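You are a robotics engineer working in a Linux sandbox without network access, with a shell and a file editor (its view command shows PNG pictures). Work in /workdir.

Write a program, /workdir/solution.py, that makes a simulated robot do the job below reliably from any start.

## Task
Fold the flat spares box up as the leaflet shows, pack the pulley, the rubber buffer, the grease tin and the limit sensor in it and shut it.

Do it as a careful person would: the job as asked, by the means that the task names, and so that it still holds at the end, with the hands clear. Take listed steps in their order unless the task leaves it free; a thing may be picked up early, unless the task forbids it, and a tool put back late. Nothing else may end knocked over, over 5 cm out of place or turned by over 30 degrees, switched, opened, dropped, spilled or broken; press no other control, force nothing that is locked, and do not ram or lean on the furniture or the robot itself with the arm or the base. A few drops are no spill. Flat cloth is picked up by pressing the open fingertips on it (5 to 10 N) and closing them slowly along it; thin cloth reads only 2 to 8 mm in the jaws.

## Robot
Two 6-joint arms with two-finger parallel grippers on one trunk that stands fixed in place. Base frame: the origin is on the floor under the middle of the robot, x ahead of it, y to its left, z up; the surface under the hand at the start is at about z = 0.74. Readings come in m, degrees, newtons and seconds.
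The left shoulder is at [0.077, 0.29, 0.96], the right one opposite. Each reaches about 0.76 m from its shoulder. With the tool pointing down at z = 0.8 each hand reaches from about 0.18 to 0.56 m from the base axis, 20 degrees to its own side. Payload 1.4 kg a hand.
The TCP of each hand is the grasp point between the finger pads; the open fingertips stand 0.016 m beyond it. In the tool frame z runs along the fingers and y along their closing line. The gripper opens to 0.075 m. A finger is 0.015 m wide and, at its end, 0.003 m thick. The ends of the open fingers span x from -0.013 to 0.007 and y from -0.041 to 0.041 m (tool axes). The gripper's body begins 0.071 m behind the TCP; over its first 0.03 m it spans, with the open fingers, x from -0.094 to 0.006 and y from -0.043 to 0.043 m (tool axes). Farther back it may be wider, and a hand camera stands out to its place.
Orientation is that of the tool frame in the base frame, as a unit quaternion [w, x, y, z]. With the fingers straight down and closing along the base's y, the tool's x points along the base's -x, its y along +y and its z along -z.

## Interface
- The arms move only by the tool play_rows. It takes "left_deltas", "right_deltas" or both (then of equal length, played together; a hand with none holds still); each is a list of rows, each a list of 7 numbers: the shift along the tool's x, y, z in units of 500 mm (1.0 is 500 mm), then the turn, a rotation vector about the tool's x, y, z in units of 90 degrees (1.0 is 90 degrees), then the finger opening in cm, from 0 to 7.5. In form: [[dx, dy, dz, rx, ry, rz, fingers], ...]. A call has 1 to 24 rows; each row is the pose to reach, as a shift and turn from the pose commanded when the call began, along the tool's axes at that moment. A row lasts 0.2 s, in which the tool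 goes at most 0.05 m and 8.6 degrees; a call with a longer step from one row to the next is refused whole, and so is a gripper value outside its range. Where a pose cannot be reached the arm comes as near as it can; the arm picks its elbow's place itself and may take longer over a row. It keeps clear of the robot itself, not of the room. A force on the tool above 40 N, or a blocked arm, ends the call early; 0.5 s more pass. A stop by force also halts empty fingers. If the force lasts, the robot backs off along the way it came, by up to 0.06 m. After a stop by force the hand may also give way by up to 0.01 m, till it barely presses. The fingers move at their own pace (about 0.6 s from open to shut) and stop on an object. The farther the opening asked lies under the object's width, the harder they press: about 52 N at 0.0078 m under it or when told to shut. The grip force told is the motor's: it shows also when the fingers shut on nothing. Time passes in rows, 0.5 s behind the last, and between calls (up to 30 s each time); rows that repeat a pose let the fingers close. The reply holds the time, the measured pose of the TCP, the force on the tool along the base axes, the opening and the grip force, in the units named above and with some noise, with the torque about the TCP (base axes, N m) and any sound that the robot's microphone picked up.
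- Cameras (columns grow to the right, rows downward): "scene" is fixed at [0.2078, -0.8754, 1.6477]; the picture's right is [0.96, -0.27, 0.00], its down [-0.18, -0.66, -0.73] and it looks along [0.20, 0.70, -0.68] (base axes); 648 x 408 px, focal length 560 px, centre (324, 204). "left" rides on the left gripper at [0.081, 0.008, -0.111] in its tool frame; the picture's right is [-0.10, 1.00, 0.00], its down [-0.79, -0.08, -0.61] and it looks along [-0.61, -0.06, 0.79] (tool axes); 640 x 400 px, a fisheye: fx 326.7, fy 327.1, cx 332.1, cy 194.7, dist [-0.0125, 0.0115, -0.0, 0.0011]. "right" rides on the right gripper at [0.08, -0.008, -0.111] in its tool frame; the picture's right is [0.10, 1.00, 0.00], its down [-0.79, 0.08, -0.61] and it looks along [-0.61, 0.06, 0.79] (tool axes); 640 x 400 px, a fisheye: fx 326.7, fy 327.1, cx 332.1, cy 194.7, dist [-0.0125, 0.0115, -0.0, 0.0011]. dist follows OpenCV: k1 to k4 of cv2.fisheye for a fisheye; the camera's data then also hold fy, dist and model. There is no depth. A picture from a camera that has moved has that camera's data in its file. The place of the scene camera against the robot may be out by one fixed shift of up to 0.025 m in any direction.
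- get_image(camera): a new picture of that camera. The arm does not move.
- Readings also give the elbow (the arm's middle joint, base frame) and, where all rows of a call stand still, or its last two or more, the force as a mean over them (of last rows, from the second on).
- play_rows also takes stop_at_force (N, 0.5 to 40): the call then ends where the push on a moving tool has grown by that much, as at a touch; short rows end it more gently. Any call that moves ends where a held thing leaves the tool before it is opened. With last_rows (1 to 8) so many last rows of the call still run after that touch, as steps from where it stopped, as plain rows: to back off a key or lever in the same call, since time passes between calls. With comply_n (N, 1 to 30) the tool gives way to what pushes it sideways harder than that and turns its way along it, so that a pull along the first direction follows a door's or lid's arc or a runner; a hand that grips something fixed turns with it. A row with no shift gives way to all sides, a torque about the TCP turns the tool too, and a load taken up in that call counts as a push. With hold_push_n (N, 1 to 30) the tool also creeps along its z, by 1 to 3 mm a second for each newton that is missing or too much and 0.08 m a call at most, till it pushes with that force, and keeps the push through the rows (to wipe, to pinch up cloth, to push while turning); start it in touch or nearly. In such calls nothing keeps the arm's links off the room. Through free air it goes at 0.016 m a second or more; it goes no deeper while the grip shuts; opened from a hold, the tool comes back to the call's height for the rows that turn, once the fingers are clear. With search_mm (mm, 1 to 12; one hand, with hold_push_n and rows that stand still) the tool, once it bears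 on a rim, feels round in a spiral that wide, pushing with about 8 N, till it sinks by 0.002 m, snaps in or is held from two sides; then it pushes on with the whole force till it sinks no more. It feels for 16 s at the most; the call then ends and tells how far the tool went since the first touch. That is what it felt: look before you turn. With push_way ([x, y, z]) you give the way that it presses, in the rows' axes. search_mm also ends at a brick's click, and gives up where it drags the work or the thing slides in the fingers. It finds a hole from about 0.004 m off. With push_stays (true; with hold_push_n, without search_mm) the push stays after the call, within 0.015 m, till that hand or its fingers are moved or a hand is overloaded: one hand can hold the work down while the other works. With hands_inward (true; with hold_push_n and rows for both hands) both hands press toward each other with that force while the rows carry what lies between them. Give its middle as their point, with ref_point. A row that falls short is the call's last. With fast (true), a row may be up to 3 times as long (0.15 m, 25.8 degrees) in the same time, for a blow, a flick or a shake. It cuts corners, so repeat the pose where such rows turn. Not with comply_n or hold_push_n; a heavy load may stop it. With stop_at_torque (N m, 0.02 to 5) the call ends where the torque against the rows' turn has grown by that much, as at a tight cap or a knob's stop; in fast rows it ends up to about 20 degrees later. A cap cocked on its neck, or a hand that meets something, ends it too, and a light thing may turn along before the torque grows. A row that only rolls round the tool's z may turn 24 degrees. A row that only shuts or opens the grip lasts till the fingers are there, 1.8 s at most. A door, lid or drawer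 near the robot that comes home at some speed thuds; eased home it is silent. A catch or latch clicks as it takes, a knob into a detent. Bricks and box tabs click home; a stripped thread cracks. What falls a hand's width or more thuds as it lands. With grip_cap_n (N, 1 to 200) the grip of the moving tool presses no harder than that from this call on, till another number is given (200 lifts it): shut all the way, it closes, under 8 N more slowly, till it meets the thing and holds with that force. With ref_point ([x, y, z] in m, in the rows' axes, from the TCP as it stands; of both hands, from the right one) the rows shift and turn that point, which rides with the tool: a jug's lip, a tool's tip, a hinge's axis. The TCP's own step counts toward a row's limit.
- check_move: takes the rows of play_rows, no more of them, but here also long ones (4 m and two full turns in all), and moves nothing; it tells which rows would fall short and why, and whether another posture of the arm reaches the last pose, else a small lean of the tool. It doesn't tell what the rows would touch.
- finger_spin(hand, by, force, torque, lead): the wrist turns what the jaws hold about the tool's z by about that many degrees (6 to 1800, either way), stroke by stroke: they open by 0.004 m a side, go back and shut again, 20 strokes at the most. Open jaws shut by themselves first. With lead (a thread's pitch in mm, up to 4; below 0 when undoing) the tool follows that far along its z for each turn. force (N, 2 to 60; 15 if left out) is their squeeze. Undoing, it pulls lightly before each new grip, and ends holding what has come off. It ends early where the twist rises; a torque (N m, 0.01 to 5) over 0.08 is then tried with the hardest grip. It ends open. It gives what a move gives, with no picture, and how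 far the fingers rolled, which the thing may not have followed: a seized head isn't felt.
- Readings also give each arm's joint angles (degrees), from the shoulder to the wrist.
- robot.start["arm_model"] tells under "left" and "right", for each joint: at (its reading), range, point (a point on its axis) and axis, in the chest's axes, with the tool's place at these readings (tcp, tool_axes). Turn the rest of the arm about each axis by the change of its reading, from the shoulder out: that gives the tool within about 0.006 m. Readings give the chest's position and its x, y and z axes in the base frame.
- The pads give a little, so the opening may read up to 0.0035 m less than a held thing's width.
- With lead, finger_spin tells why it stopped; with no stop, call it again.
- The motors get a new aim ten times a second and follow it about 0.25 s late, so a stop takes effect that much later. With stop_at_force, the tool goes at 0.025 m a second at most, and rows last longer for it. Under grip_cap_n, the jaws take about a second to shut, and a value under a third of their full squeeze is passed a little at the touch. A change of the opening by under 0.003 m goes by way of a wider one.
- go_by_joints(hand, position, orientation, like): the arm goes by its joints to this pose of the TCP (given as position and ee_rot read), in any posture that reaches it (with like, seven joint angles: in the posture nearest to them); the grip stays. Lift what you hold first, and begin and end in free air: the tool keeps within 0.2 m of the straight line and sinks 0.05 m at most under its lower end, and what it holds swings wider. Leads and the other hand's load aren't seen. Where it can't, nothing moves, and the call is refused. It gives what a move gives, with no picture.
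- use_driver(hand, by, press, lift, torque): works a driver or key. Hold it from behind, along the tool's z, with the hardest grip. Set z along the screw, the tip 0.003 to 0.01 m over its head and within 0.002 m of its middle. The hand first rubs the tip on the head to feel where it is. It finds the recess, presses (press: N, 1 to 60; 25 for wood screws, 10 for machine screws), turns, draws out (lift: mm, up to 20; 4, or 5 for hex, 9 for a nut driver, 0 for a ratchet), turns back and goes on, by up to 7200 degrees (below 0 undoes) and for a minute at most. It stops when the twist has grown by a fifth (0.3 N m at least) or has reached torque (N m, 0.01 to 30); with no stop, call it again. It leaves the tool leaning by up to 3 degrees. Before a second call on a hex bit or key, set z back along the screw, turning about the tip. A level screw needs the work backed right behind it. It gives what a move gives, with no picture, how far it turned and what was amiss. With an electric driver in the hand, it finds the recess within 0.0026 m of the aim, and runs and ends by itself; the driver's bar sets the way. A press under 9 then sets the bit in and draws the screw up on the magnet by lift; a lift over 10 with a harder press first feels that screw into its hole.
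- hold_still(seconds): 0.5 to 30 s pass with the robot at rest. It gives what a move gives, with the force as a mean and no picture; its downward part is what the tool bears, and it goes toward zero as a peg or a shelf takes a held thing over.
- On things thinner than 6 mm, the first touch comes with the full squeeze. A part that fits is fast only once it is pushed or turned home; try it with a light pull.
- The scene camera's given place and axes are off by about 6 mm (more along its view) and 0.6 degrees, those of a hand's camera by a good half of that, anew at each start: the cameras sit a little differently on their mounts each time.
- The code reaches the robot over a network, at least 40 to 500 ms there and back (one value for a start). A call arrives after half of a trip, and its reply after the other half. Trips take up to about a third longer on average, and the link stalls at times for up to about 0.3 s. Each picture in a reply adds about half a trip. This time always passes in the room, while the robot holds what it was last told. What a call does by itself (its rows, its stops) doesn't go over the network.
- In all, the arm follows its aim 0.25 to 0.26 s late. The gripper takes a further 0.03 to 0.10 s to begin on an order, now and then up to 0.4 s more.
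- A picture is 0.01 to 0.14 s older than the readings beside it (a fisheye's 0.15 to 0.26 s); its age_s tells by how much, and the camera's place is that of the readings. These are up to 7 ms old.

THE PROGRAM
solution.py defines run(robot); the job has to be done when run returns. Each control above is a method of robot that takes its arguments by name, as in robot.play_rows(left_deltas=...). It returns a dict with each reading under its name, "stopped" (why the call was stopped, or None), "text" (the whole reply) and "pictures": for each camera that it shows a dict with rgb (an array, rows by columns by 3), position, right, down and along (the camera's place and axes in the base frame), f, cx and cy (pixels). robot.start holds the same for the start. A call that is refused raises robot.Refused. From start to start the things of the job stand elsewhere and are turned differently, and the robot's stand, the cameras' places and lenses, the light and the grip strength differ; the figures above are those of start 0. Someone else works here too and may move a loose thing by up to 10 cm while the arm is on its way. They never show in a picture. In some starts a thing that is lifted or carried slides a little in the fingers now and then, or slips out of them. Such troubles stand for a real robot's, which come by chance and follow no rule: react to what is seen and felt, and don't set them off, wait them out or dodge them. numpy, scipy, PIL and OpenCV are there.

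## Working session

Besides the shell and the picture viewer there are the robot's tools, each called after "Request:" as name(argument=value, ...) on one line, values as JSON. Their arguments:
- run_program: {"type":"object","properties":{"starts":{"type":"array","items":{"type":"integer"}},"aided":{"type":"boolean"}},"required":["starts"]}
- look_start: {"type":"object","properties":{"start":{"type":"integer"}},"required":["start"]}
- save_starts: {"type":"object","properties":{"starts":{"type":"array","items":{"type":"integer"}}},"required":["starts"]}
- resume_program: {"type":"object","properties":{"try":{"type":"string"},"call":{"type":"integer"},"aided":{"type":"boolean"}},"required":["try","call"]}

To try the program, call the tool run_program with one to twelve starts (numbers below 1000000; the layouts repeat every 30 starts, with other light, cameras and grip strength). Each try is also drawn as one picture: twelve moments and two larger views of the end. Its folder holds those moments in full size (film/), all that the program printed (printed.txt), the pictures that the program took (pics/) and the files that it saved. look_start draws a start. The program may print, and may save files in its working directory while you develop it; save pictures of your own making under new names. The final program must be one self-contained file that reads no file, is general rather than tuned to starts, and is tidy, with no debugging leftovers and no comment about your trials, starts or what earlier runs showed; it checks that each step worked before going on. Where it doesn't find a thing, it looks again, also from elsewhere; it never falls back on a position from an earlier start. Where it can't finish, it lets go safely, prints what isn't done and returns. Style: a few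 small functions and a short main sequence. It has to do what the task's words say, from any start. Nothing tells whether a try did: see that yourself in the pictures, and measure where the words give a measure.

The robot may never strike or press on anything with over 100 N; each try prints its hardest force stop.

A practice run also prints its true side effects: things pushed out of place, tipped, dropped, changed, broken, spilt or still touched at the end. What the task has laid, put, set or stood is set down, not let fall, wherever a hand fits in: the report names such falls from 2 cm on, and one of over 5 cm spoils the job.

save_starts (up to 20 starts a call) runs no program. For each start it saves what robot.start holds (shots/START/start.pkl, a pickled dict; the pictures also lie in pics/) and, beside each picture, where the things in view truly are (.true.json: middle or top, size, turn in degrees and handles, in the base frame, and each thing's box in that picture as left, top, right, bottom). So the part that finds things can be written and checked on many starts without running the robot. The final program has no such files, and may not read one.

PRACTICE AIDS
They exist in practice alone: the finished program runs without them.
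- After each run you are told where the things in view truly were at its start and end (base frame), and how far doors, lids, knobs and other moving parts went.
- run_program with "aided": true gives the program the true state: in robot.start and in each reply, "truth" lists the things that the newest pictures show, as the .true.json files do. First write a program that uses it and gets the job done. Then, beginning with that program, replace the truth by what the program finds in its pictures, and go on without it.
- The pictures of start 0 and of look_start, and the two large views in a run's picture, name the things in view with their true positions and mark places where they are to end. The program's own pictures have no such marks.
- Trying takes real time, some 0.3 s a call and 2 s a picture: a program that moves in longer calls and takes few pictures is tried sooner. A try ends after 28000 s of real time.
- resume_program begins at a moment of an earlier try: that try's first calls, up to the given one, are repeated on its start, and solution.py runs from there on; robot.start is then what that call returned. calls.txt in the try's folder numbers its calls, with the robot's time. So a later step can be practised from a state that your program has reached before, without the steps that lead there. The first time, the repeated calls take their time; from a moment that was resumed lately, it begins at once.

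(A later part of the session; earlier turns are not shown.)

```bash
cd /workdir; ls; wc -l src/*.py; cat mk.sh show.sh; cat src/a_base.py
```

```text
__pycache__
cal.pkl
cal0.npy
coll.py
core.py
cpl.py
dev.py
ed.py
exp.py
fake.py
fit0.py
fit1.py
fit2.py
fit3.py
fit4.py
fit5.py
fit6.py
geo.py
items.py
lay.py
lib.py
mk.sh
mont.py
mounts.pkl
off.py
old
pics
runs
seq.py
sh2.sh
shots
show.sh
solution.py
src
start0
stiff.py
t1.py
t2.py
t3.py
t4.py
t5.py
t6.py
tips0.py
tips1.py
util.py
v
views.pkl
views2.pkl
  309 src/a_base.py
  239 src/b_see.py
   93 src/c_parts.py
  148 src/d_work.py
   95 src/e_carry.py
  363 src/f_fold.py
  137 src/g_shut.py
   24 src/zcoll.py
  136 src/zdev.py
 1544 total
#!/bin/bash
# mk.sh 'python lines for run'  (no argument: the final program)
cd /workdir
if [ -z "$1" ]; then cat src/[a-g]_*.py > solution.py; else cat src/[a-g]_*.py src/zcoll.py src/zdev.py > solution.py; echo "$1" >> solution.py; fi
python3 -m py_compile solution.py
#!/bin/bash
# show.sh RUN [grep -v pattern]: a short log; looks that went well and changed nothing are left out
for d in /workdir/runs/$(printf %03d $1)_start${3:-*}; do echo "== ${d##*/}"; python3 - "$d" "${2:-xxxx}" <<'P'
import sys,re
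out=[]
for l in open(sys.argv[1]+'/out.txt'):
    l=l.rstrip()
    if re.search(sys.argv[2],l): continue
    m=re.match(r'(\d+) (\w+) ([lr]) (LOST )?([\d.]+) d\[(.*?)\] *(.*?) *(e\[.*?\])? *(slow.*)?$',l)
    if m:
        d=max(abs(int(x)) for x in m[6].split()); odd=m[4] or float(m[5])<.85 or d>6
        ang=[a for a in m[7].split()]
        if m[2] in('hold_down','lift_edge','drag_blank') and not odd and len(ang)<2: continue
        out.append(f"{m[1]} {m[2]}"+(f" {m[4] or ''}{m[5]} d[{m[6]}] {m[8] or ''}" if odd else '')+' '+' '.join(ang)); continue
    m=re.match(r'\d+ +pry .* excess (.*)',l)
    if m: out[-1]+=' x'+m[1]; continue
    if ' gauge ' in l: continue
    l=re.sub(r'hand out of reach, approached as far as the arm can: row \d+ \(row','reach',l)
    l=re.sub(r'the force on the tool passed its limit at (\d+) N.*',r'\1N',l); l=re.sub(r' +',' ',l).replace('the arm would meet','')
    out.append(l[:150]+('\n' if 'SAVE' in l else ''))
print('; '.join(out).replace('\n; ','\n'))
P
tail -3 $d/printed.txt | cut -c1-200; done
"""Folds the flat spares box as its leaflet shows, packs the four parts in it and shuts it.

The hand cameras follow the outline of a hinged model of the box. The same fit calibrates the arms, whose
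readings are some degrees off. Lengths are in metres, forces in newtons and the card's angles in degrees.
"""
import re
from collections import namedtuple

import cv2
import numpy as np
from numpy.linalg import inv, norm
from scipy.spatial.transform import Rotation


class Mishap(Exception):
    """Something went otherwise than planned."""


# ---------------------------------------------------------------- geometry

def pose(place=(0, 0, 0), axes=np.eye(3)):
    T = np.eye(4)
    T[:3, :3], T[:3, 3] = axes, place
    return T


def shift(x=0., y=0., z=0.):
    return pose((x, y, z))


def rotation(vector):
    return cv2.Rodrigues(np.array(vector, float))[0]


def rotvec(axes):
    return Rotation.from_matrix(axes).as_rotvec()


def rx(degrees):
    return pose(axes=rotation([np.radians(degrees), 0, 0]))


def ry(degrees):
    return pose(axes=rotation([0, np.radians(degrees), 0]))


def rz(degrees):
    return pose(axes=rotation([0, 0, np.radians(degrees)]))


def cos(degrees):
    return np.cos(np.radians(degrees))


def sin(degrees):
    return np.sin(np.radians(degrees))


def bearing(vector):
    return np.degrees(np.arctan2(vector[1], vector[0]))


def twist(six):
    return pose(six[:3], rotation(six[3:]))


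def apply(T, points):
    return np.asarray(points, float) @ T[:3, :3].T + T[:3, 3]


def between(A, B, share):
    turn = rotvec(A[:3, :3].T @ B[:3, :3])
    return pose(A[:3, 3] + share * (B[:3, 3] - A[:3, 3]), A[:3, :3] @ rotation(share * turn))


def steps(A, B, length, degrees):
    """How many steps of at most this length and turn lead from one pose to another."""
    turn = np.degrees(norm(rotvec(A[:3, :3].T @ B[:3, :3])))
    return max(1, int(np.ceil(max(norm(A[:3, 3] - B[:3, 3]) / length, turn / degrees))))


TABLE = .74
UP = np.array([0, 0, 1.])
DOWN = np.diag([-1., 1, -1, 1])     # fingers down, closing along y, camera toward the robot
TIP = shift(z=.016)


# ---------------------------------------------------------------- the arms

JOINTS = [0, 1, 3, 4, 5, 6]                             # those of the seven readings that move
STIFFNESS = np.array([250, 300, 300, 40, 12, 10.])      # of the joints' control, N m / rad
FLEX = np.array([0, .0006, .0005, .011, .014, 0])       # that the motors don't read, rad / N m
FRICTION = np.radians([.06, .2, .1, .38, .6, .65])      # by how much each joint trails its command
CAMERAS = {'left': twist([.0805, .0079, -.1119, -.4966, -.5482, 1.6015]),
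           'right': twist([.0804, -.0079, -.1114, -.5338, -.4839, 1.4151])}

# An arm's errors: joint offsets, place of its foot, seat of its camera, flex, and what is left near the last posture.
OFFSET, FOOT, SEAT, SAG, LOCAL = (slice(i, i + 6) for i in range(0, 30, 6))
ARM_DOUBT = np.r_[[.04] * 6, [.006] * 3, [.01] * 3, .002, .002, .004, [.003] * 3,
                  1e-4, .001, .001, .008, .012, .012, [.003] * 6]

# Where the fingertips are to be, their opening, the force they are to exert, and the least number of rows to take.
Way = namedtuple('Way', 'tip grip force rows', defaults=(0., np.zeros(3), 1))


class Arm:
    """The kinematics of one arm, and what it was last told."""

    def __init__(self, name, start, errors):
        model, chest = start['arm_model'][name], np.array([0, 0, start['chest position'][2]])
        self.name, self.side, self.errors = name, 1 if name == 'left' else -1, errors
        self.zero, self.limits = np.radians(model['at'])[JOINTS], np.radians(model['range'])[JOINTS]
        self.points, self.axes = np.array(model['point'])[JOINTS] + chest, np.array(model['axis'])[JOINTS]
        self.axes /= norm(self.axes, axis=1)[:, None]
        self.tool = pose(model['tcp'] + chest, Rotation.from_matrix(np.transpose(model['tool_axes'])).as_matrix())
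        self.limits[2, 0] = np.radians(16)      # the elbow stays short of straight
        self.errors[SAG] = FLEX
        self.read(start)
        self.commanded, self.in_step, self.slack = self.reading, True, np.zeros(6)
        self.way = Way(self.tip(), self.width)

    def read(self, reply):
        w, x, y, z = reply[self.name + '_ee_rot']
        self.reading = pose(reply[self.name + '_position'], Rotation.from_quat([x, y, z, w]).as_matrix())
        self.q = self.solve(self.reading, np.radians(reply[self.name + '_joint angles'])[JOINTS])[0]
        self.width = reply[self.name + '_grip_width']

    def chain(self, q):
        """The tool's pose, and each joint's axis with a point on it."""
        T, points, axes = np.eye(4), np.zeros((6, 3)), np.zeros((6, 3))
        for i, (point, axis) in enumerate(zip(self.points, self.axes)):
            points[i], axes[i] = apply(T, point), T[:3, :3] @ axis
            turn = rotation(axis * (q[i] - self.zero[i]))
            T = T @ pose(point - turn @ point, turn)
        return T @ self.tool, axes, points

    def solve(self, goal, q):
        """The joint angles for a pose of the tool, and by how much they miss it."""
        for _ in range(60):
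            T, axes, points = self.chain(q)
            miss = np.r_[goal[:3, 3] - T[:3, 3], .2 * rotvec(goal[:3, :3] @ T[:3, :3].T)]
            if norm(miss) < 2e-5:
                break
            J = np.c_[np.cross(axes, T[:3, 3] - points), .2 * axes]
            step = np.linalg.solve(J @ J.T + (2e-5 + .1 * norm(miss)) * np.eye(6), J @ miss)
            q, before = np.clip(q + step * min(1, .4 / abs(step).max()), *self.limits.T), q
            if norm(q - before) < 1e-4:
                break
        return q, norm(miss)

    def posture(self, tip, q):
        return self.solve(inv(self.foot()) @ tip @ inv(TIP), q)

    def reaches(self, tip):
        return self.posture(tip, self.zero)[1] < .001

    def weight(self, q):
        """The torques of gravity at the joints."""
        T, axes, p = self.chain(q)
        centres = np.array([p[0], (p[1] + p[2]) / 2, (p[2] + p[3]) / 2, (p[3] + p[4]) / 2, p[5], apply(T, [-.04, 0, -.09])])
        masses = np.array([0, 1.47, .98, .47, .4, .7])
        levers = np.cumsum((masses[:, None] * centres)[::-1], 0)[::-1] - np.cumsum(masses[::-1])[::-1, None] * p
        return (axes * np.cross(levers, -9.81 * UP)).sum(1)

    def foot(self):
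        return pose(self.points[0]) @ twist(self.errors[FOOT]) @ pose(-self.points[0])

    def unread(self, weight):
        return self.errors[OFFSET] + self.errors[LOCAL] + self.errors[SAG] * weight

    def hand(self, q, weight):
        """Where the unloaded tool truly is at these readings."""
        return self.foot() @ self.chain(q + self.unread(weight))[0]

    def tip(self):
        return self.hand(self.q, self.weight(self.q)) @ TIP

    def lag(self):
        """How far the fingertips trail their way point, with the flex under the force that they exert."""
        T, axes, points = self.chain(self.q)
        levers = np.cross(axes, (T @ TIP)[:3, 3] - points)
        return (self.way.tip - self.tip())[:3, 3] + (FLEX * (levers @ self.way.force)) @ levers

    def command(self, tip, force, before):
        """The pose to command so that the fingertips get to their place and push with this force."""
        q = self.posture(tip, before)[0]
        self.slack = np.clip(self.slack + 4 * (q - before), -FRICTION, FRICTION)
        T, axes, points = self.chain(q)
        torque = np.cross(axes, (T @ TIP)[:3, 3] - points) @ force
        aim = q + self.slack + torque * (1 / STIFFNESS + FLEX) - self.unread(self.weight(q))
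        return self.chain(np.clip(aim, *(self.limits + [.02, -.02]).T))[0], q

    def rows(self, ways, speed):
        """The way points as one pose to command and one finger opening for each row."""
        rows, before = [], self.commanded
        q = self.posture(self.way.tip, self.q)[0]
        for way in ways:
            last, self.way = self.way, way
            count = max(way.rows, steps(last.tip, way.tip, speed * .2, 8))
            for s in np.arange(1, count + 1) / count:
                T, q = self.command(between(last.tip, way.tip, s), (1 - s) * last.force + s * way.force, q)
                parts = steps(before, T, .048, 8.4)
                rows += [(between(before, T, (k + 1) / parts), (1 - s) * last.grip + s * way.grip) for k in range(parts)]
                before = T
        return rows

    def delta(self, T, grip):
        step = inv(self.commanded) @ T
        return np.r_[step[:3, 3] / .5, rotvec(step[:3, :3]) / (np.pi / 2), np.clip(grip * 100, 0, 7.5)].tolist()


# ---------------------------------------------------------------- the box

CARD = .0026

# In the blank's frame: y points to the front wall, x to the side far from the robot. Heading is the way from the
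# crease to the free edge. The outline is that of the far half, or of the far one of a pair.
Panel = namedtuple('Panel', 'parent crease heading length outline')
PANELS = {
    'base': Panel(None, (0, 0), 0, 0, [(.0715, .0765), (.0715, -.0765)]),
    'front wall': Panel('base', (0, .0765), 90, .0471, [(.0728, .1236), (.0728, .0765)]),
    'wall top': Panel('front wall', (0, .1236), 90, .0527, [(.068, .1305), (.068, .1236)]),
    'inner wall': Panel('wall top', (0, .1305), 90, .0458, [(.021, .1763), (.022, .1792), (.055, .1792), (.056, .1763),
                                                           (.067, .1763), (.067, .1305)]),
    'back wall': Panel('base', (0, -.0765), -90, .0471, [(.0728, -.0765), (.0728, -.1236)]),
    'lid': Panel('back wall', (0, -.1236), -90, .143, [(.0675, -.1236), (.0675, -.2666)]),
    'flap': Panel('lid', (0, -.2666), -90, .0385, [(.0624, -.2666), (.0514, -.3051)]),
    'far side': Panel('base', (.0715, 0), 0, .0472, [(.0715, .0732), (.1187, .0732), (.1187, -.0732), (.0715, -.0732)]),
    'far front ear': Panel('far side', (.0955, .0732), 90, .0606, [(.0745, .0732), (.0745, .1338), (.1063, .1338),
                                                                  (.1169, .115), (.1169, .0732)]),
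    'far back ear': Panel('far side', (.0955, -.0732), -90, .0545, [(.074, -.0732), (.074, -.1277), (.1065, -.1277),
                                                                   (.1168, -.108), (.1168, -.0732)]),
    'far wing': Panel('lid', (.067, -.1953), 0, .0392, [(.067, -.128), (.0753, -.1302), (.0875, -.1416), (.099, -.1574),
                                                       (.1062, -.1735), (.1062, -.245), (.067, -.26)]),
}


def complete(panels):
    """Adds the near halves and the near ones of each pair."""
    for name, panel in list(panels.items()):
        mirror = [(-x, y) for x, y in panel.outline]
        if name.startswith('far'):
            panels[name.replace('far', 'near')] = Panel(panel.parent.replace('far', 'near'), (-panel.crease[0], panel.crease[1]),
                                                        180 - panel.heading, panel.length, mirror)
        else:
            panels[name] = panel._replace(outline=panel.outline + mirror[::-1])


def sample_outlines():
    """Points some 4 mm apart round each panel: the panel's number, the point and the direction of its edge."""
    samples = []
    for number, panel in enumerate(PANELS.values()):
        corners = np.c_[panel.outline, np.zeros(len(panel.outline))]
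        for a, b in zip(corners, np.roll(corners, -1, 0)):
            count = round(norm(b - a) / .004)
            samples += [(number, a + (b - a) * (k + .5) / count, (b - a) / norm(b - a)) for k in range(count) if count > 1]
    return map(np.array, zip(*samples))


complete(PANELS)
OWNERS, POINTS, TANGENTS = sample_outlines()
FACES = np.stack([POINTS, POINTS + CARD * UP])
# For each crease, a frame with x along it, y along the unfolded panel and z the way that it folds.
CREASES = {name: shift(*panel.crease, CARD / 2) @ rz(panel.heading - 90) for name, panel in PANELS.items()}
# The state of the box. The wall top's angle is the roll over both of its creases.
STATE = ['x', 'y', 'heading'] + [name for name in PANELS if name not in ('base', 'inner wall')]


def split_roll(roll):
    """The angles of those two creases: the one that is bent first gives more readily, till it lies on the ears."""
    top = min(.75 * roll, 92)
    return top, roll - top


class Box:
    """Where the box lies and how far each crease is folded."""

    def __init__(self, state):
        self.state = state

    def __getitem__(self, name):
        return self.state[STATE.index(name)]

    def __setitem__(self, name, value):
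        self.state[STATE.index(name)] = value

    @property
    def pose(self):
        return shift(self['x'], self['y'], TABLE) @ rz(self['heading'])

    def lies_at(self, place, within):
        off = inv(place) @ self.pose
        return norm(off[:2, 3]) < within and abs(bearing(off[:, 0])) < 400 * within

    def motions(self, changed=()):
        """For each panel, the motion from the blank's frame to where it is, or would be with some angles changed."""
        motions, angles = {'base': self.pose}, {**dict(zip(STATE, self.state)), **dict(changed)}
        angles['wall top'], angles['inner wall'] = split_roll(angles['wall top'])
        for name, panel in list(PANELS.items())[1:]:
            motions[name] = motions[panel.parent] @ CREASES[name] @ rx(angles[name]) @ inv(CREASES[name])
        return motions

    def crease(self, name, changed=()):
        return self.motions(changed)[PANELS[name].parent] @ CREASES[name]

    def place(self, points, owners=OWNERS):
        """Where these points of the blank are now."""
        motions = np.array(list(self.motions().values()))[owners]
        return np.einsum('nij,...nj->...ni', motions[:, :3, :3], points) + motions[:, :3, 3]
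```

```bash
cd /workdir; cat src/d_work.py; cat src/e_carry.py
```

```text
# ---------------------------------------------------------------- moving and looking

class Worker:
    """Both arms with their cameras, and what is known of the box, the parts and the table."""

    def __init__(self, robot):
        self.robot, self.tracker = robot, Tracker()
        self.left, self.right = self.arms = [Arm(name, robot.start, self.tracker.state[errors])
                                             for name, errors in Tracker.ARMS.items()]
        self.box, self.parts, self.packed, self.sounds = self.tracker.box, {}, set(), ''
        self.free = self.station = None      # the free table, and where the box was last put

    def note(self, reply):
        for arm in self.arms:
            arm.read(reply)
        self.sounds += reply['text']
        return reply

    def move(self, plans, speed=.2, settle=1, **options):
        """Takes the arms through their way points together."""
        paths = {arm: arm.rows(ways, speed) for arm, ways in plans.items()}
        rows = [{arm: path[min(k, len(path) - 1)] for arm, path in paths.items()}
                for k in range(max(map(len, paths.values())) + settle)]
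        upsets = 0
        while rows:
            batch = [row for row in rows[:24] if len(row) == len(rows[0])]
            deltas = {arm.name + '_deltas': [arm.delta(*row[arm]) for row in batch] for arm in batch[0]}
            reply = self.note(self.robot.play_rows(**deltas, **options))
            cut = re.search(r'(?:stopped in|out of reach[^:]*:) row (\d+)', reply['text'])
            played, upsets = int(cut[1]) if cut else len(batch), upsets + bool(cut or reply['stopped'])
            rows, last = rows[played:], batch[played - 1]
            for arm in last:
                arm.commanded = last[arm][0]
                arm.in_step &= arm.name + ' hand out of reach' not in reply['text']
            if upsets > 3 or reply['stopped'] and 'left the tool' not in reply['text']:
                for arm in self.arms:
                    arm.commanded, arm.way, arm.in_step = arm.reading, Way(arm.tip(), arm.way.grip), False
                raise Mishap('a move was stopped')
            if reply['stopped']:        # card that springs off a finger stops both arms too: take up their aims again
                aims = {arm: last.get(arm, (arm.commanded, arm.way.grip)) for arm in self.arms}
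                rows = [{arm: (between(arm.reading, T, s), grip) for arm, (T, grip) in aims.items()} for s in (.5, 1)] + rows
                for arm in self.arms:
                    arm.commanded, arm.in_step = arm.reading, False

    def hover(self, arm, ways, **options):
        """A move that ends in free air. Rows are relative, so after a stop or a shortfall the pose is given in full."""
        self.move({arm: ways}, **options)
        if not arm.in_step:
            T, q = arm.command(ways[-1].tip, np.zeros(3), arm.q)
            x, y, z, w = Rotation.from_matrix(T[:3, :3]).as_quat()
            try:
                self.note(self.robot.go_by_joints(hand=arm.name, position=T[:3, 3].tolist(), orientation=[w, x, y, z],
                                                  like=np.insert(np.degrees(q), 2, 0).tolist()))
            except self.robot.Refused:
                return
            arm.commanded, arm.way, arm.in_step = T, ways[-1], True

    def go(self, arm, way, height=.075, **options):
        """To a way point in free air; a long way leads over everything lower than `height`."""
        ways = []
        if norm((arm.way.tip - way.tip)[:2, 3]) > .04:
            ways = [raised(end, TABLE + height - end.tip[2, 3]) for end in (arm.way, way) if end.tip[2, 3] < TABLE + height]
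        self.hover(arm, ways + [way], **options)

    def park(self, arm):
        self.go(arm, Way(shift(.32, arm.side * .24, TABLE + .12) @ DOWN, arm.way.grip))

    def braced(self, arm, ways, **options):
        """One hand works while the other, which holds the box down, pushes back."""
        holder = self.left if arm is self.right else self.right
        held = holder.way
        return self.move({arm: ways, holder: [Way(held.tip, held.grip, held.force * UP - .7 * way.force * (1 - UP), way.rows)
                                              for way in ways]}, **options)

    def view(self, arm):
        return View(arm, self.robot.get_image(camera=arm.name)['pictures'][arm.name])

    def look(self, arm, expected=()):
        """Brings the model up to date with a new picture; `expected` gives the angles that were just changed."""
        for name in expected:
            self.box[name] = expected[name]
        if not self.tracker.track(self.view(arm), expected) or not self.box.lies_at(self.station, .03):
            raise Mishap('the box is not where it should be')


def raised(way, height):
    return Way(shift(z=height) @ way.tip, way.grip)


def backed(way, length):
    """The way point drawn back along the fingers."""
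    return Way(way.tip @ shift(z=-length), way.grip)


def insist(what, done, act, tries=3):
    """Acts until a check holds."""
    for _ in range(tries):
        if done():
            return
        act()
    if not done():
        raise Mishap(what)


# Where the left hand looks from, mirrored for the right: x, y, height, heading, lean.
VIEWPOINTS = [(.24, .16, .22, 0, -3), (.36, .15, .22, 0, 5), (.47, .18, .19, 0, 24), (.38, .16, .14, -65, 5)]


def leaning(place, heading, lean):
    """The hand's pose with the fingers leaning toward a heading."""
    return pose(place) @ rz(heading) @ ry(-lean) @ DOWN


def look_around(bot, viewpoints):
    views = []
    for x, y, height, heading, lean in viewpoints:
        bot.move({arm: [raised(arm.way, max(0, TABLE + .13 - arm.way.tip[2, 3])),
                        Way(leaning((x, arm.side * y, TABLE + height), arm.side * heading, lean), .075)] for arm in bot.arms})
        views += [bot.view(arm) for arm in bot.arms]
    return views


def find_parts(bot, views, names):
    """Notes where these parts are; looks from more places for those that it misses."""
    for x, y in ((.42, .13), (.44, .3), (.53, .14), (.54, .28), (None, None)):
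        found = {name: [seen for view in views for seen in sightings(view, name)] for name in names}
        bot.parts.update({name: max(seen, key=lambda s: s.score) for name, seen in found.items() if seen})
        names = [name for name in names if not found[name]]
        if not names:
            return
        if x:
            views = look_around(bot, [(x, y, .15, 0, 200 * (x - .39))])
    raise Mishap('not found: ' + ', '.join(names))


def survey(bot):
    """Calibrates the arms on the flat blank, and finds the parts and the free table."""
    views = look_around(bot, VIEWPOINTS)
    for view in views[2:6]:
        bot.tracker.seat_camera(view)
    if not bot.tracker.calibrate(views):
        views = look_around(bot, [(x + .03, y + .08, *rest) for x, y, *rest in VIEWPOINTS])
        if not bot.tracker.calibrate(views):
            raise Mishap('the flat box was not found')
    find_parts(bot, views, PARTS)
    bot.free = free_table(views, bot.box, bot.parts)


# ---------------------------------------------------------------- carrying the parts

SLOTS = [(.027, -.026), (.027, .026), (-.025, -.026), (-.025, .026)]


def grasp_tip(place, heading, lean):
    """The fingertips round a part that stands at this place."""
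    return leaning(place + .009 * UP, heading, lean) @ shift(z=.006 / cos(lean) - .004 * sin(lean))


def choose_grasp(bot, name):
    """The arm, heading, lean and finger opening with which a part is reached most upright."""
    _, place, lying = bot.parts[name]
    for lean in range(5, 55, 5):
        for arm in sorted(bot.arms, key=lambda arm: norm(place - arm.points[0])):
            heading, width = bearing(place - arm.points[0]), PARTS[name].width
            if name == 'limit sensor':
                quarters = round((heading - lying) / 90)
                heading, width = lying + 90 * quarters, .044 if quarters % 2 else .024
            if all(arm.reaches(shift(z=height) @ grasp_tip(place, heading, lean - 5)) for height in (0, .06)):
                return arm, heading, lean, width + .02
    raise Mishap(f'the {name} is out of reach')


def pick_up(bot, name):
    """Looks at a part from close by and grips it. Gives the grasp, or None."""
    arm, heading, lean, opening = choose_grasp(bot, name)
    place = bot.parts[name].place
    bot.park(bot.left if arm is bot.right else bot.right)
    bot.go(arm, raised(Way(grasp_tip(place, heading, lean) @ shift(z=-.03), .075), .025))
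    seen = sightings(bot.view(arm), name)
    if not seen:
        find_parts(bot, look_around(bot, VIEWPOINTS[1:3]), [name])
        return None
    bot.parts[name] = min(seen, key=lambda s: norm(s.place - place))
    if norm(bot.parts[name].place - place) > .015:
        return None
    if name == 'limit sensor':
        heading += (bot.parts[name].heading - heading + 45) % 90 - 45
    grasp = Way(grasp_tip(bot.parts[name].place, heading, lean), opening)
    bot.move({arm: [raised(grasp, .028), grasp]}, speed=.1)
    bot.move({arm: [Way(grasp.tip)]}, settle=3, grip_cap_n=20)
    if arm.width > .012:
        return arm, heading, lean
    bot.hover(arm, [grasp, raised(grasp, .06)], grip_cap_n=200)


def carry(bot, name, destination, height):
    """One go at taking a part to the pose that `destination` gives for its hand's heading. Tells whether it is there."""
    grasp = pick_up(bot, name)
    if not grasp:
        return False
    arm, heading, lean = grasp
    place, heading = destination(arm, heading)
    width, down = arm.width, Way(grasp_tip(place + .001 * UP, heading, max(min(lean, 10), lean - 18)))
    over = raised(down, TABLE + height - place[2])
    bot.move({arm: [raised(arm.way, height), over]})
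    held = arm.width > .012
    if held:
        bot.move({arm: [down]}, speed=.1, settle=2)
        held = arm.width > .012
    free = Way(arm.way.tip, width + .01, rows=3)
    bot.hover(arm, [free, Way(over.tip, free.grip) if held else raised(free, .03)], grip_cap_n=200)
    bot.parts[name] = bot.parts[name]._replace(place=place)
    if not held:
        find_parts(bot, look_around(bot, VIEWPOINTS[1:3]), [name])
    return held


def clear_way(bot, goal):
    """Moves the parts that lie where the blank is to be slid and worked on."""
    path = [between(bot.box.pose, goal, share) for share in np.linspace(0, 1, 6)[1:]]
    needed = np.any([covered(bot.box, place, .02) for place in path], 0) | covered(bot.box, goal, .042)
    for name in PARTS:
        if needed[distances(bot.parts[name].place) < CELL].any():
            room = bot.free & ~needed
            for other in set(PARTS) - {name}:
                room &= distances(bot.parts[other].place) > .05
            place = nearest_room(room, bot.parts[name].place, .008, .03, .02, .02)
            if not any(carry(bot, name, lambda arm, _: (place, bearing(place - arm.points[0])), .028) for _ in range(5)):
                raise Mishap(f'the {name} could not be moved out of the way')


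def pack(bot):
    """The parts that need the most lean take the far slots."""
    order = sorted(set(PARTS) - bot.packed, key=lambda name: -choose_grasp(bot, name)[2])
    for name, slot in zip(order, SLOTS[len(bot.packed):]):
        def destination(*_):
            return apply(bot.box.pose, (*slot, CARD)), bot.box['heading']

        if not any(carry(bot, name, destination, .06) for _ in range(6)):
            raise Mishap(f'the {name} is not packed')
        bot.packed.add(name)
```

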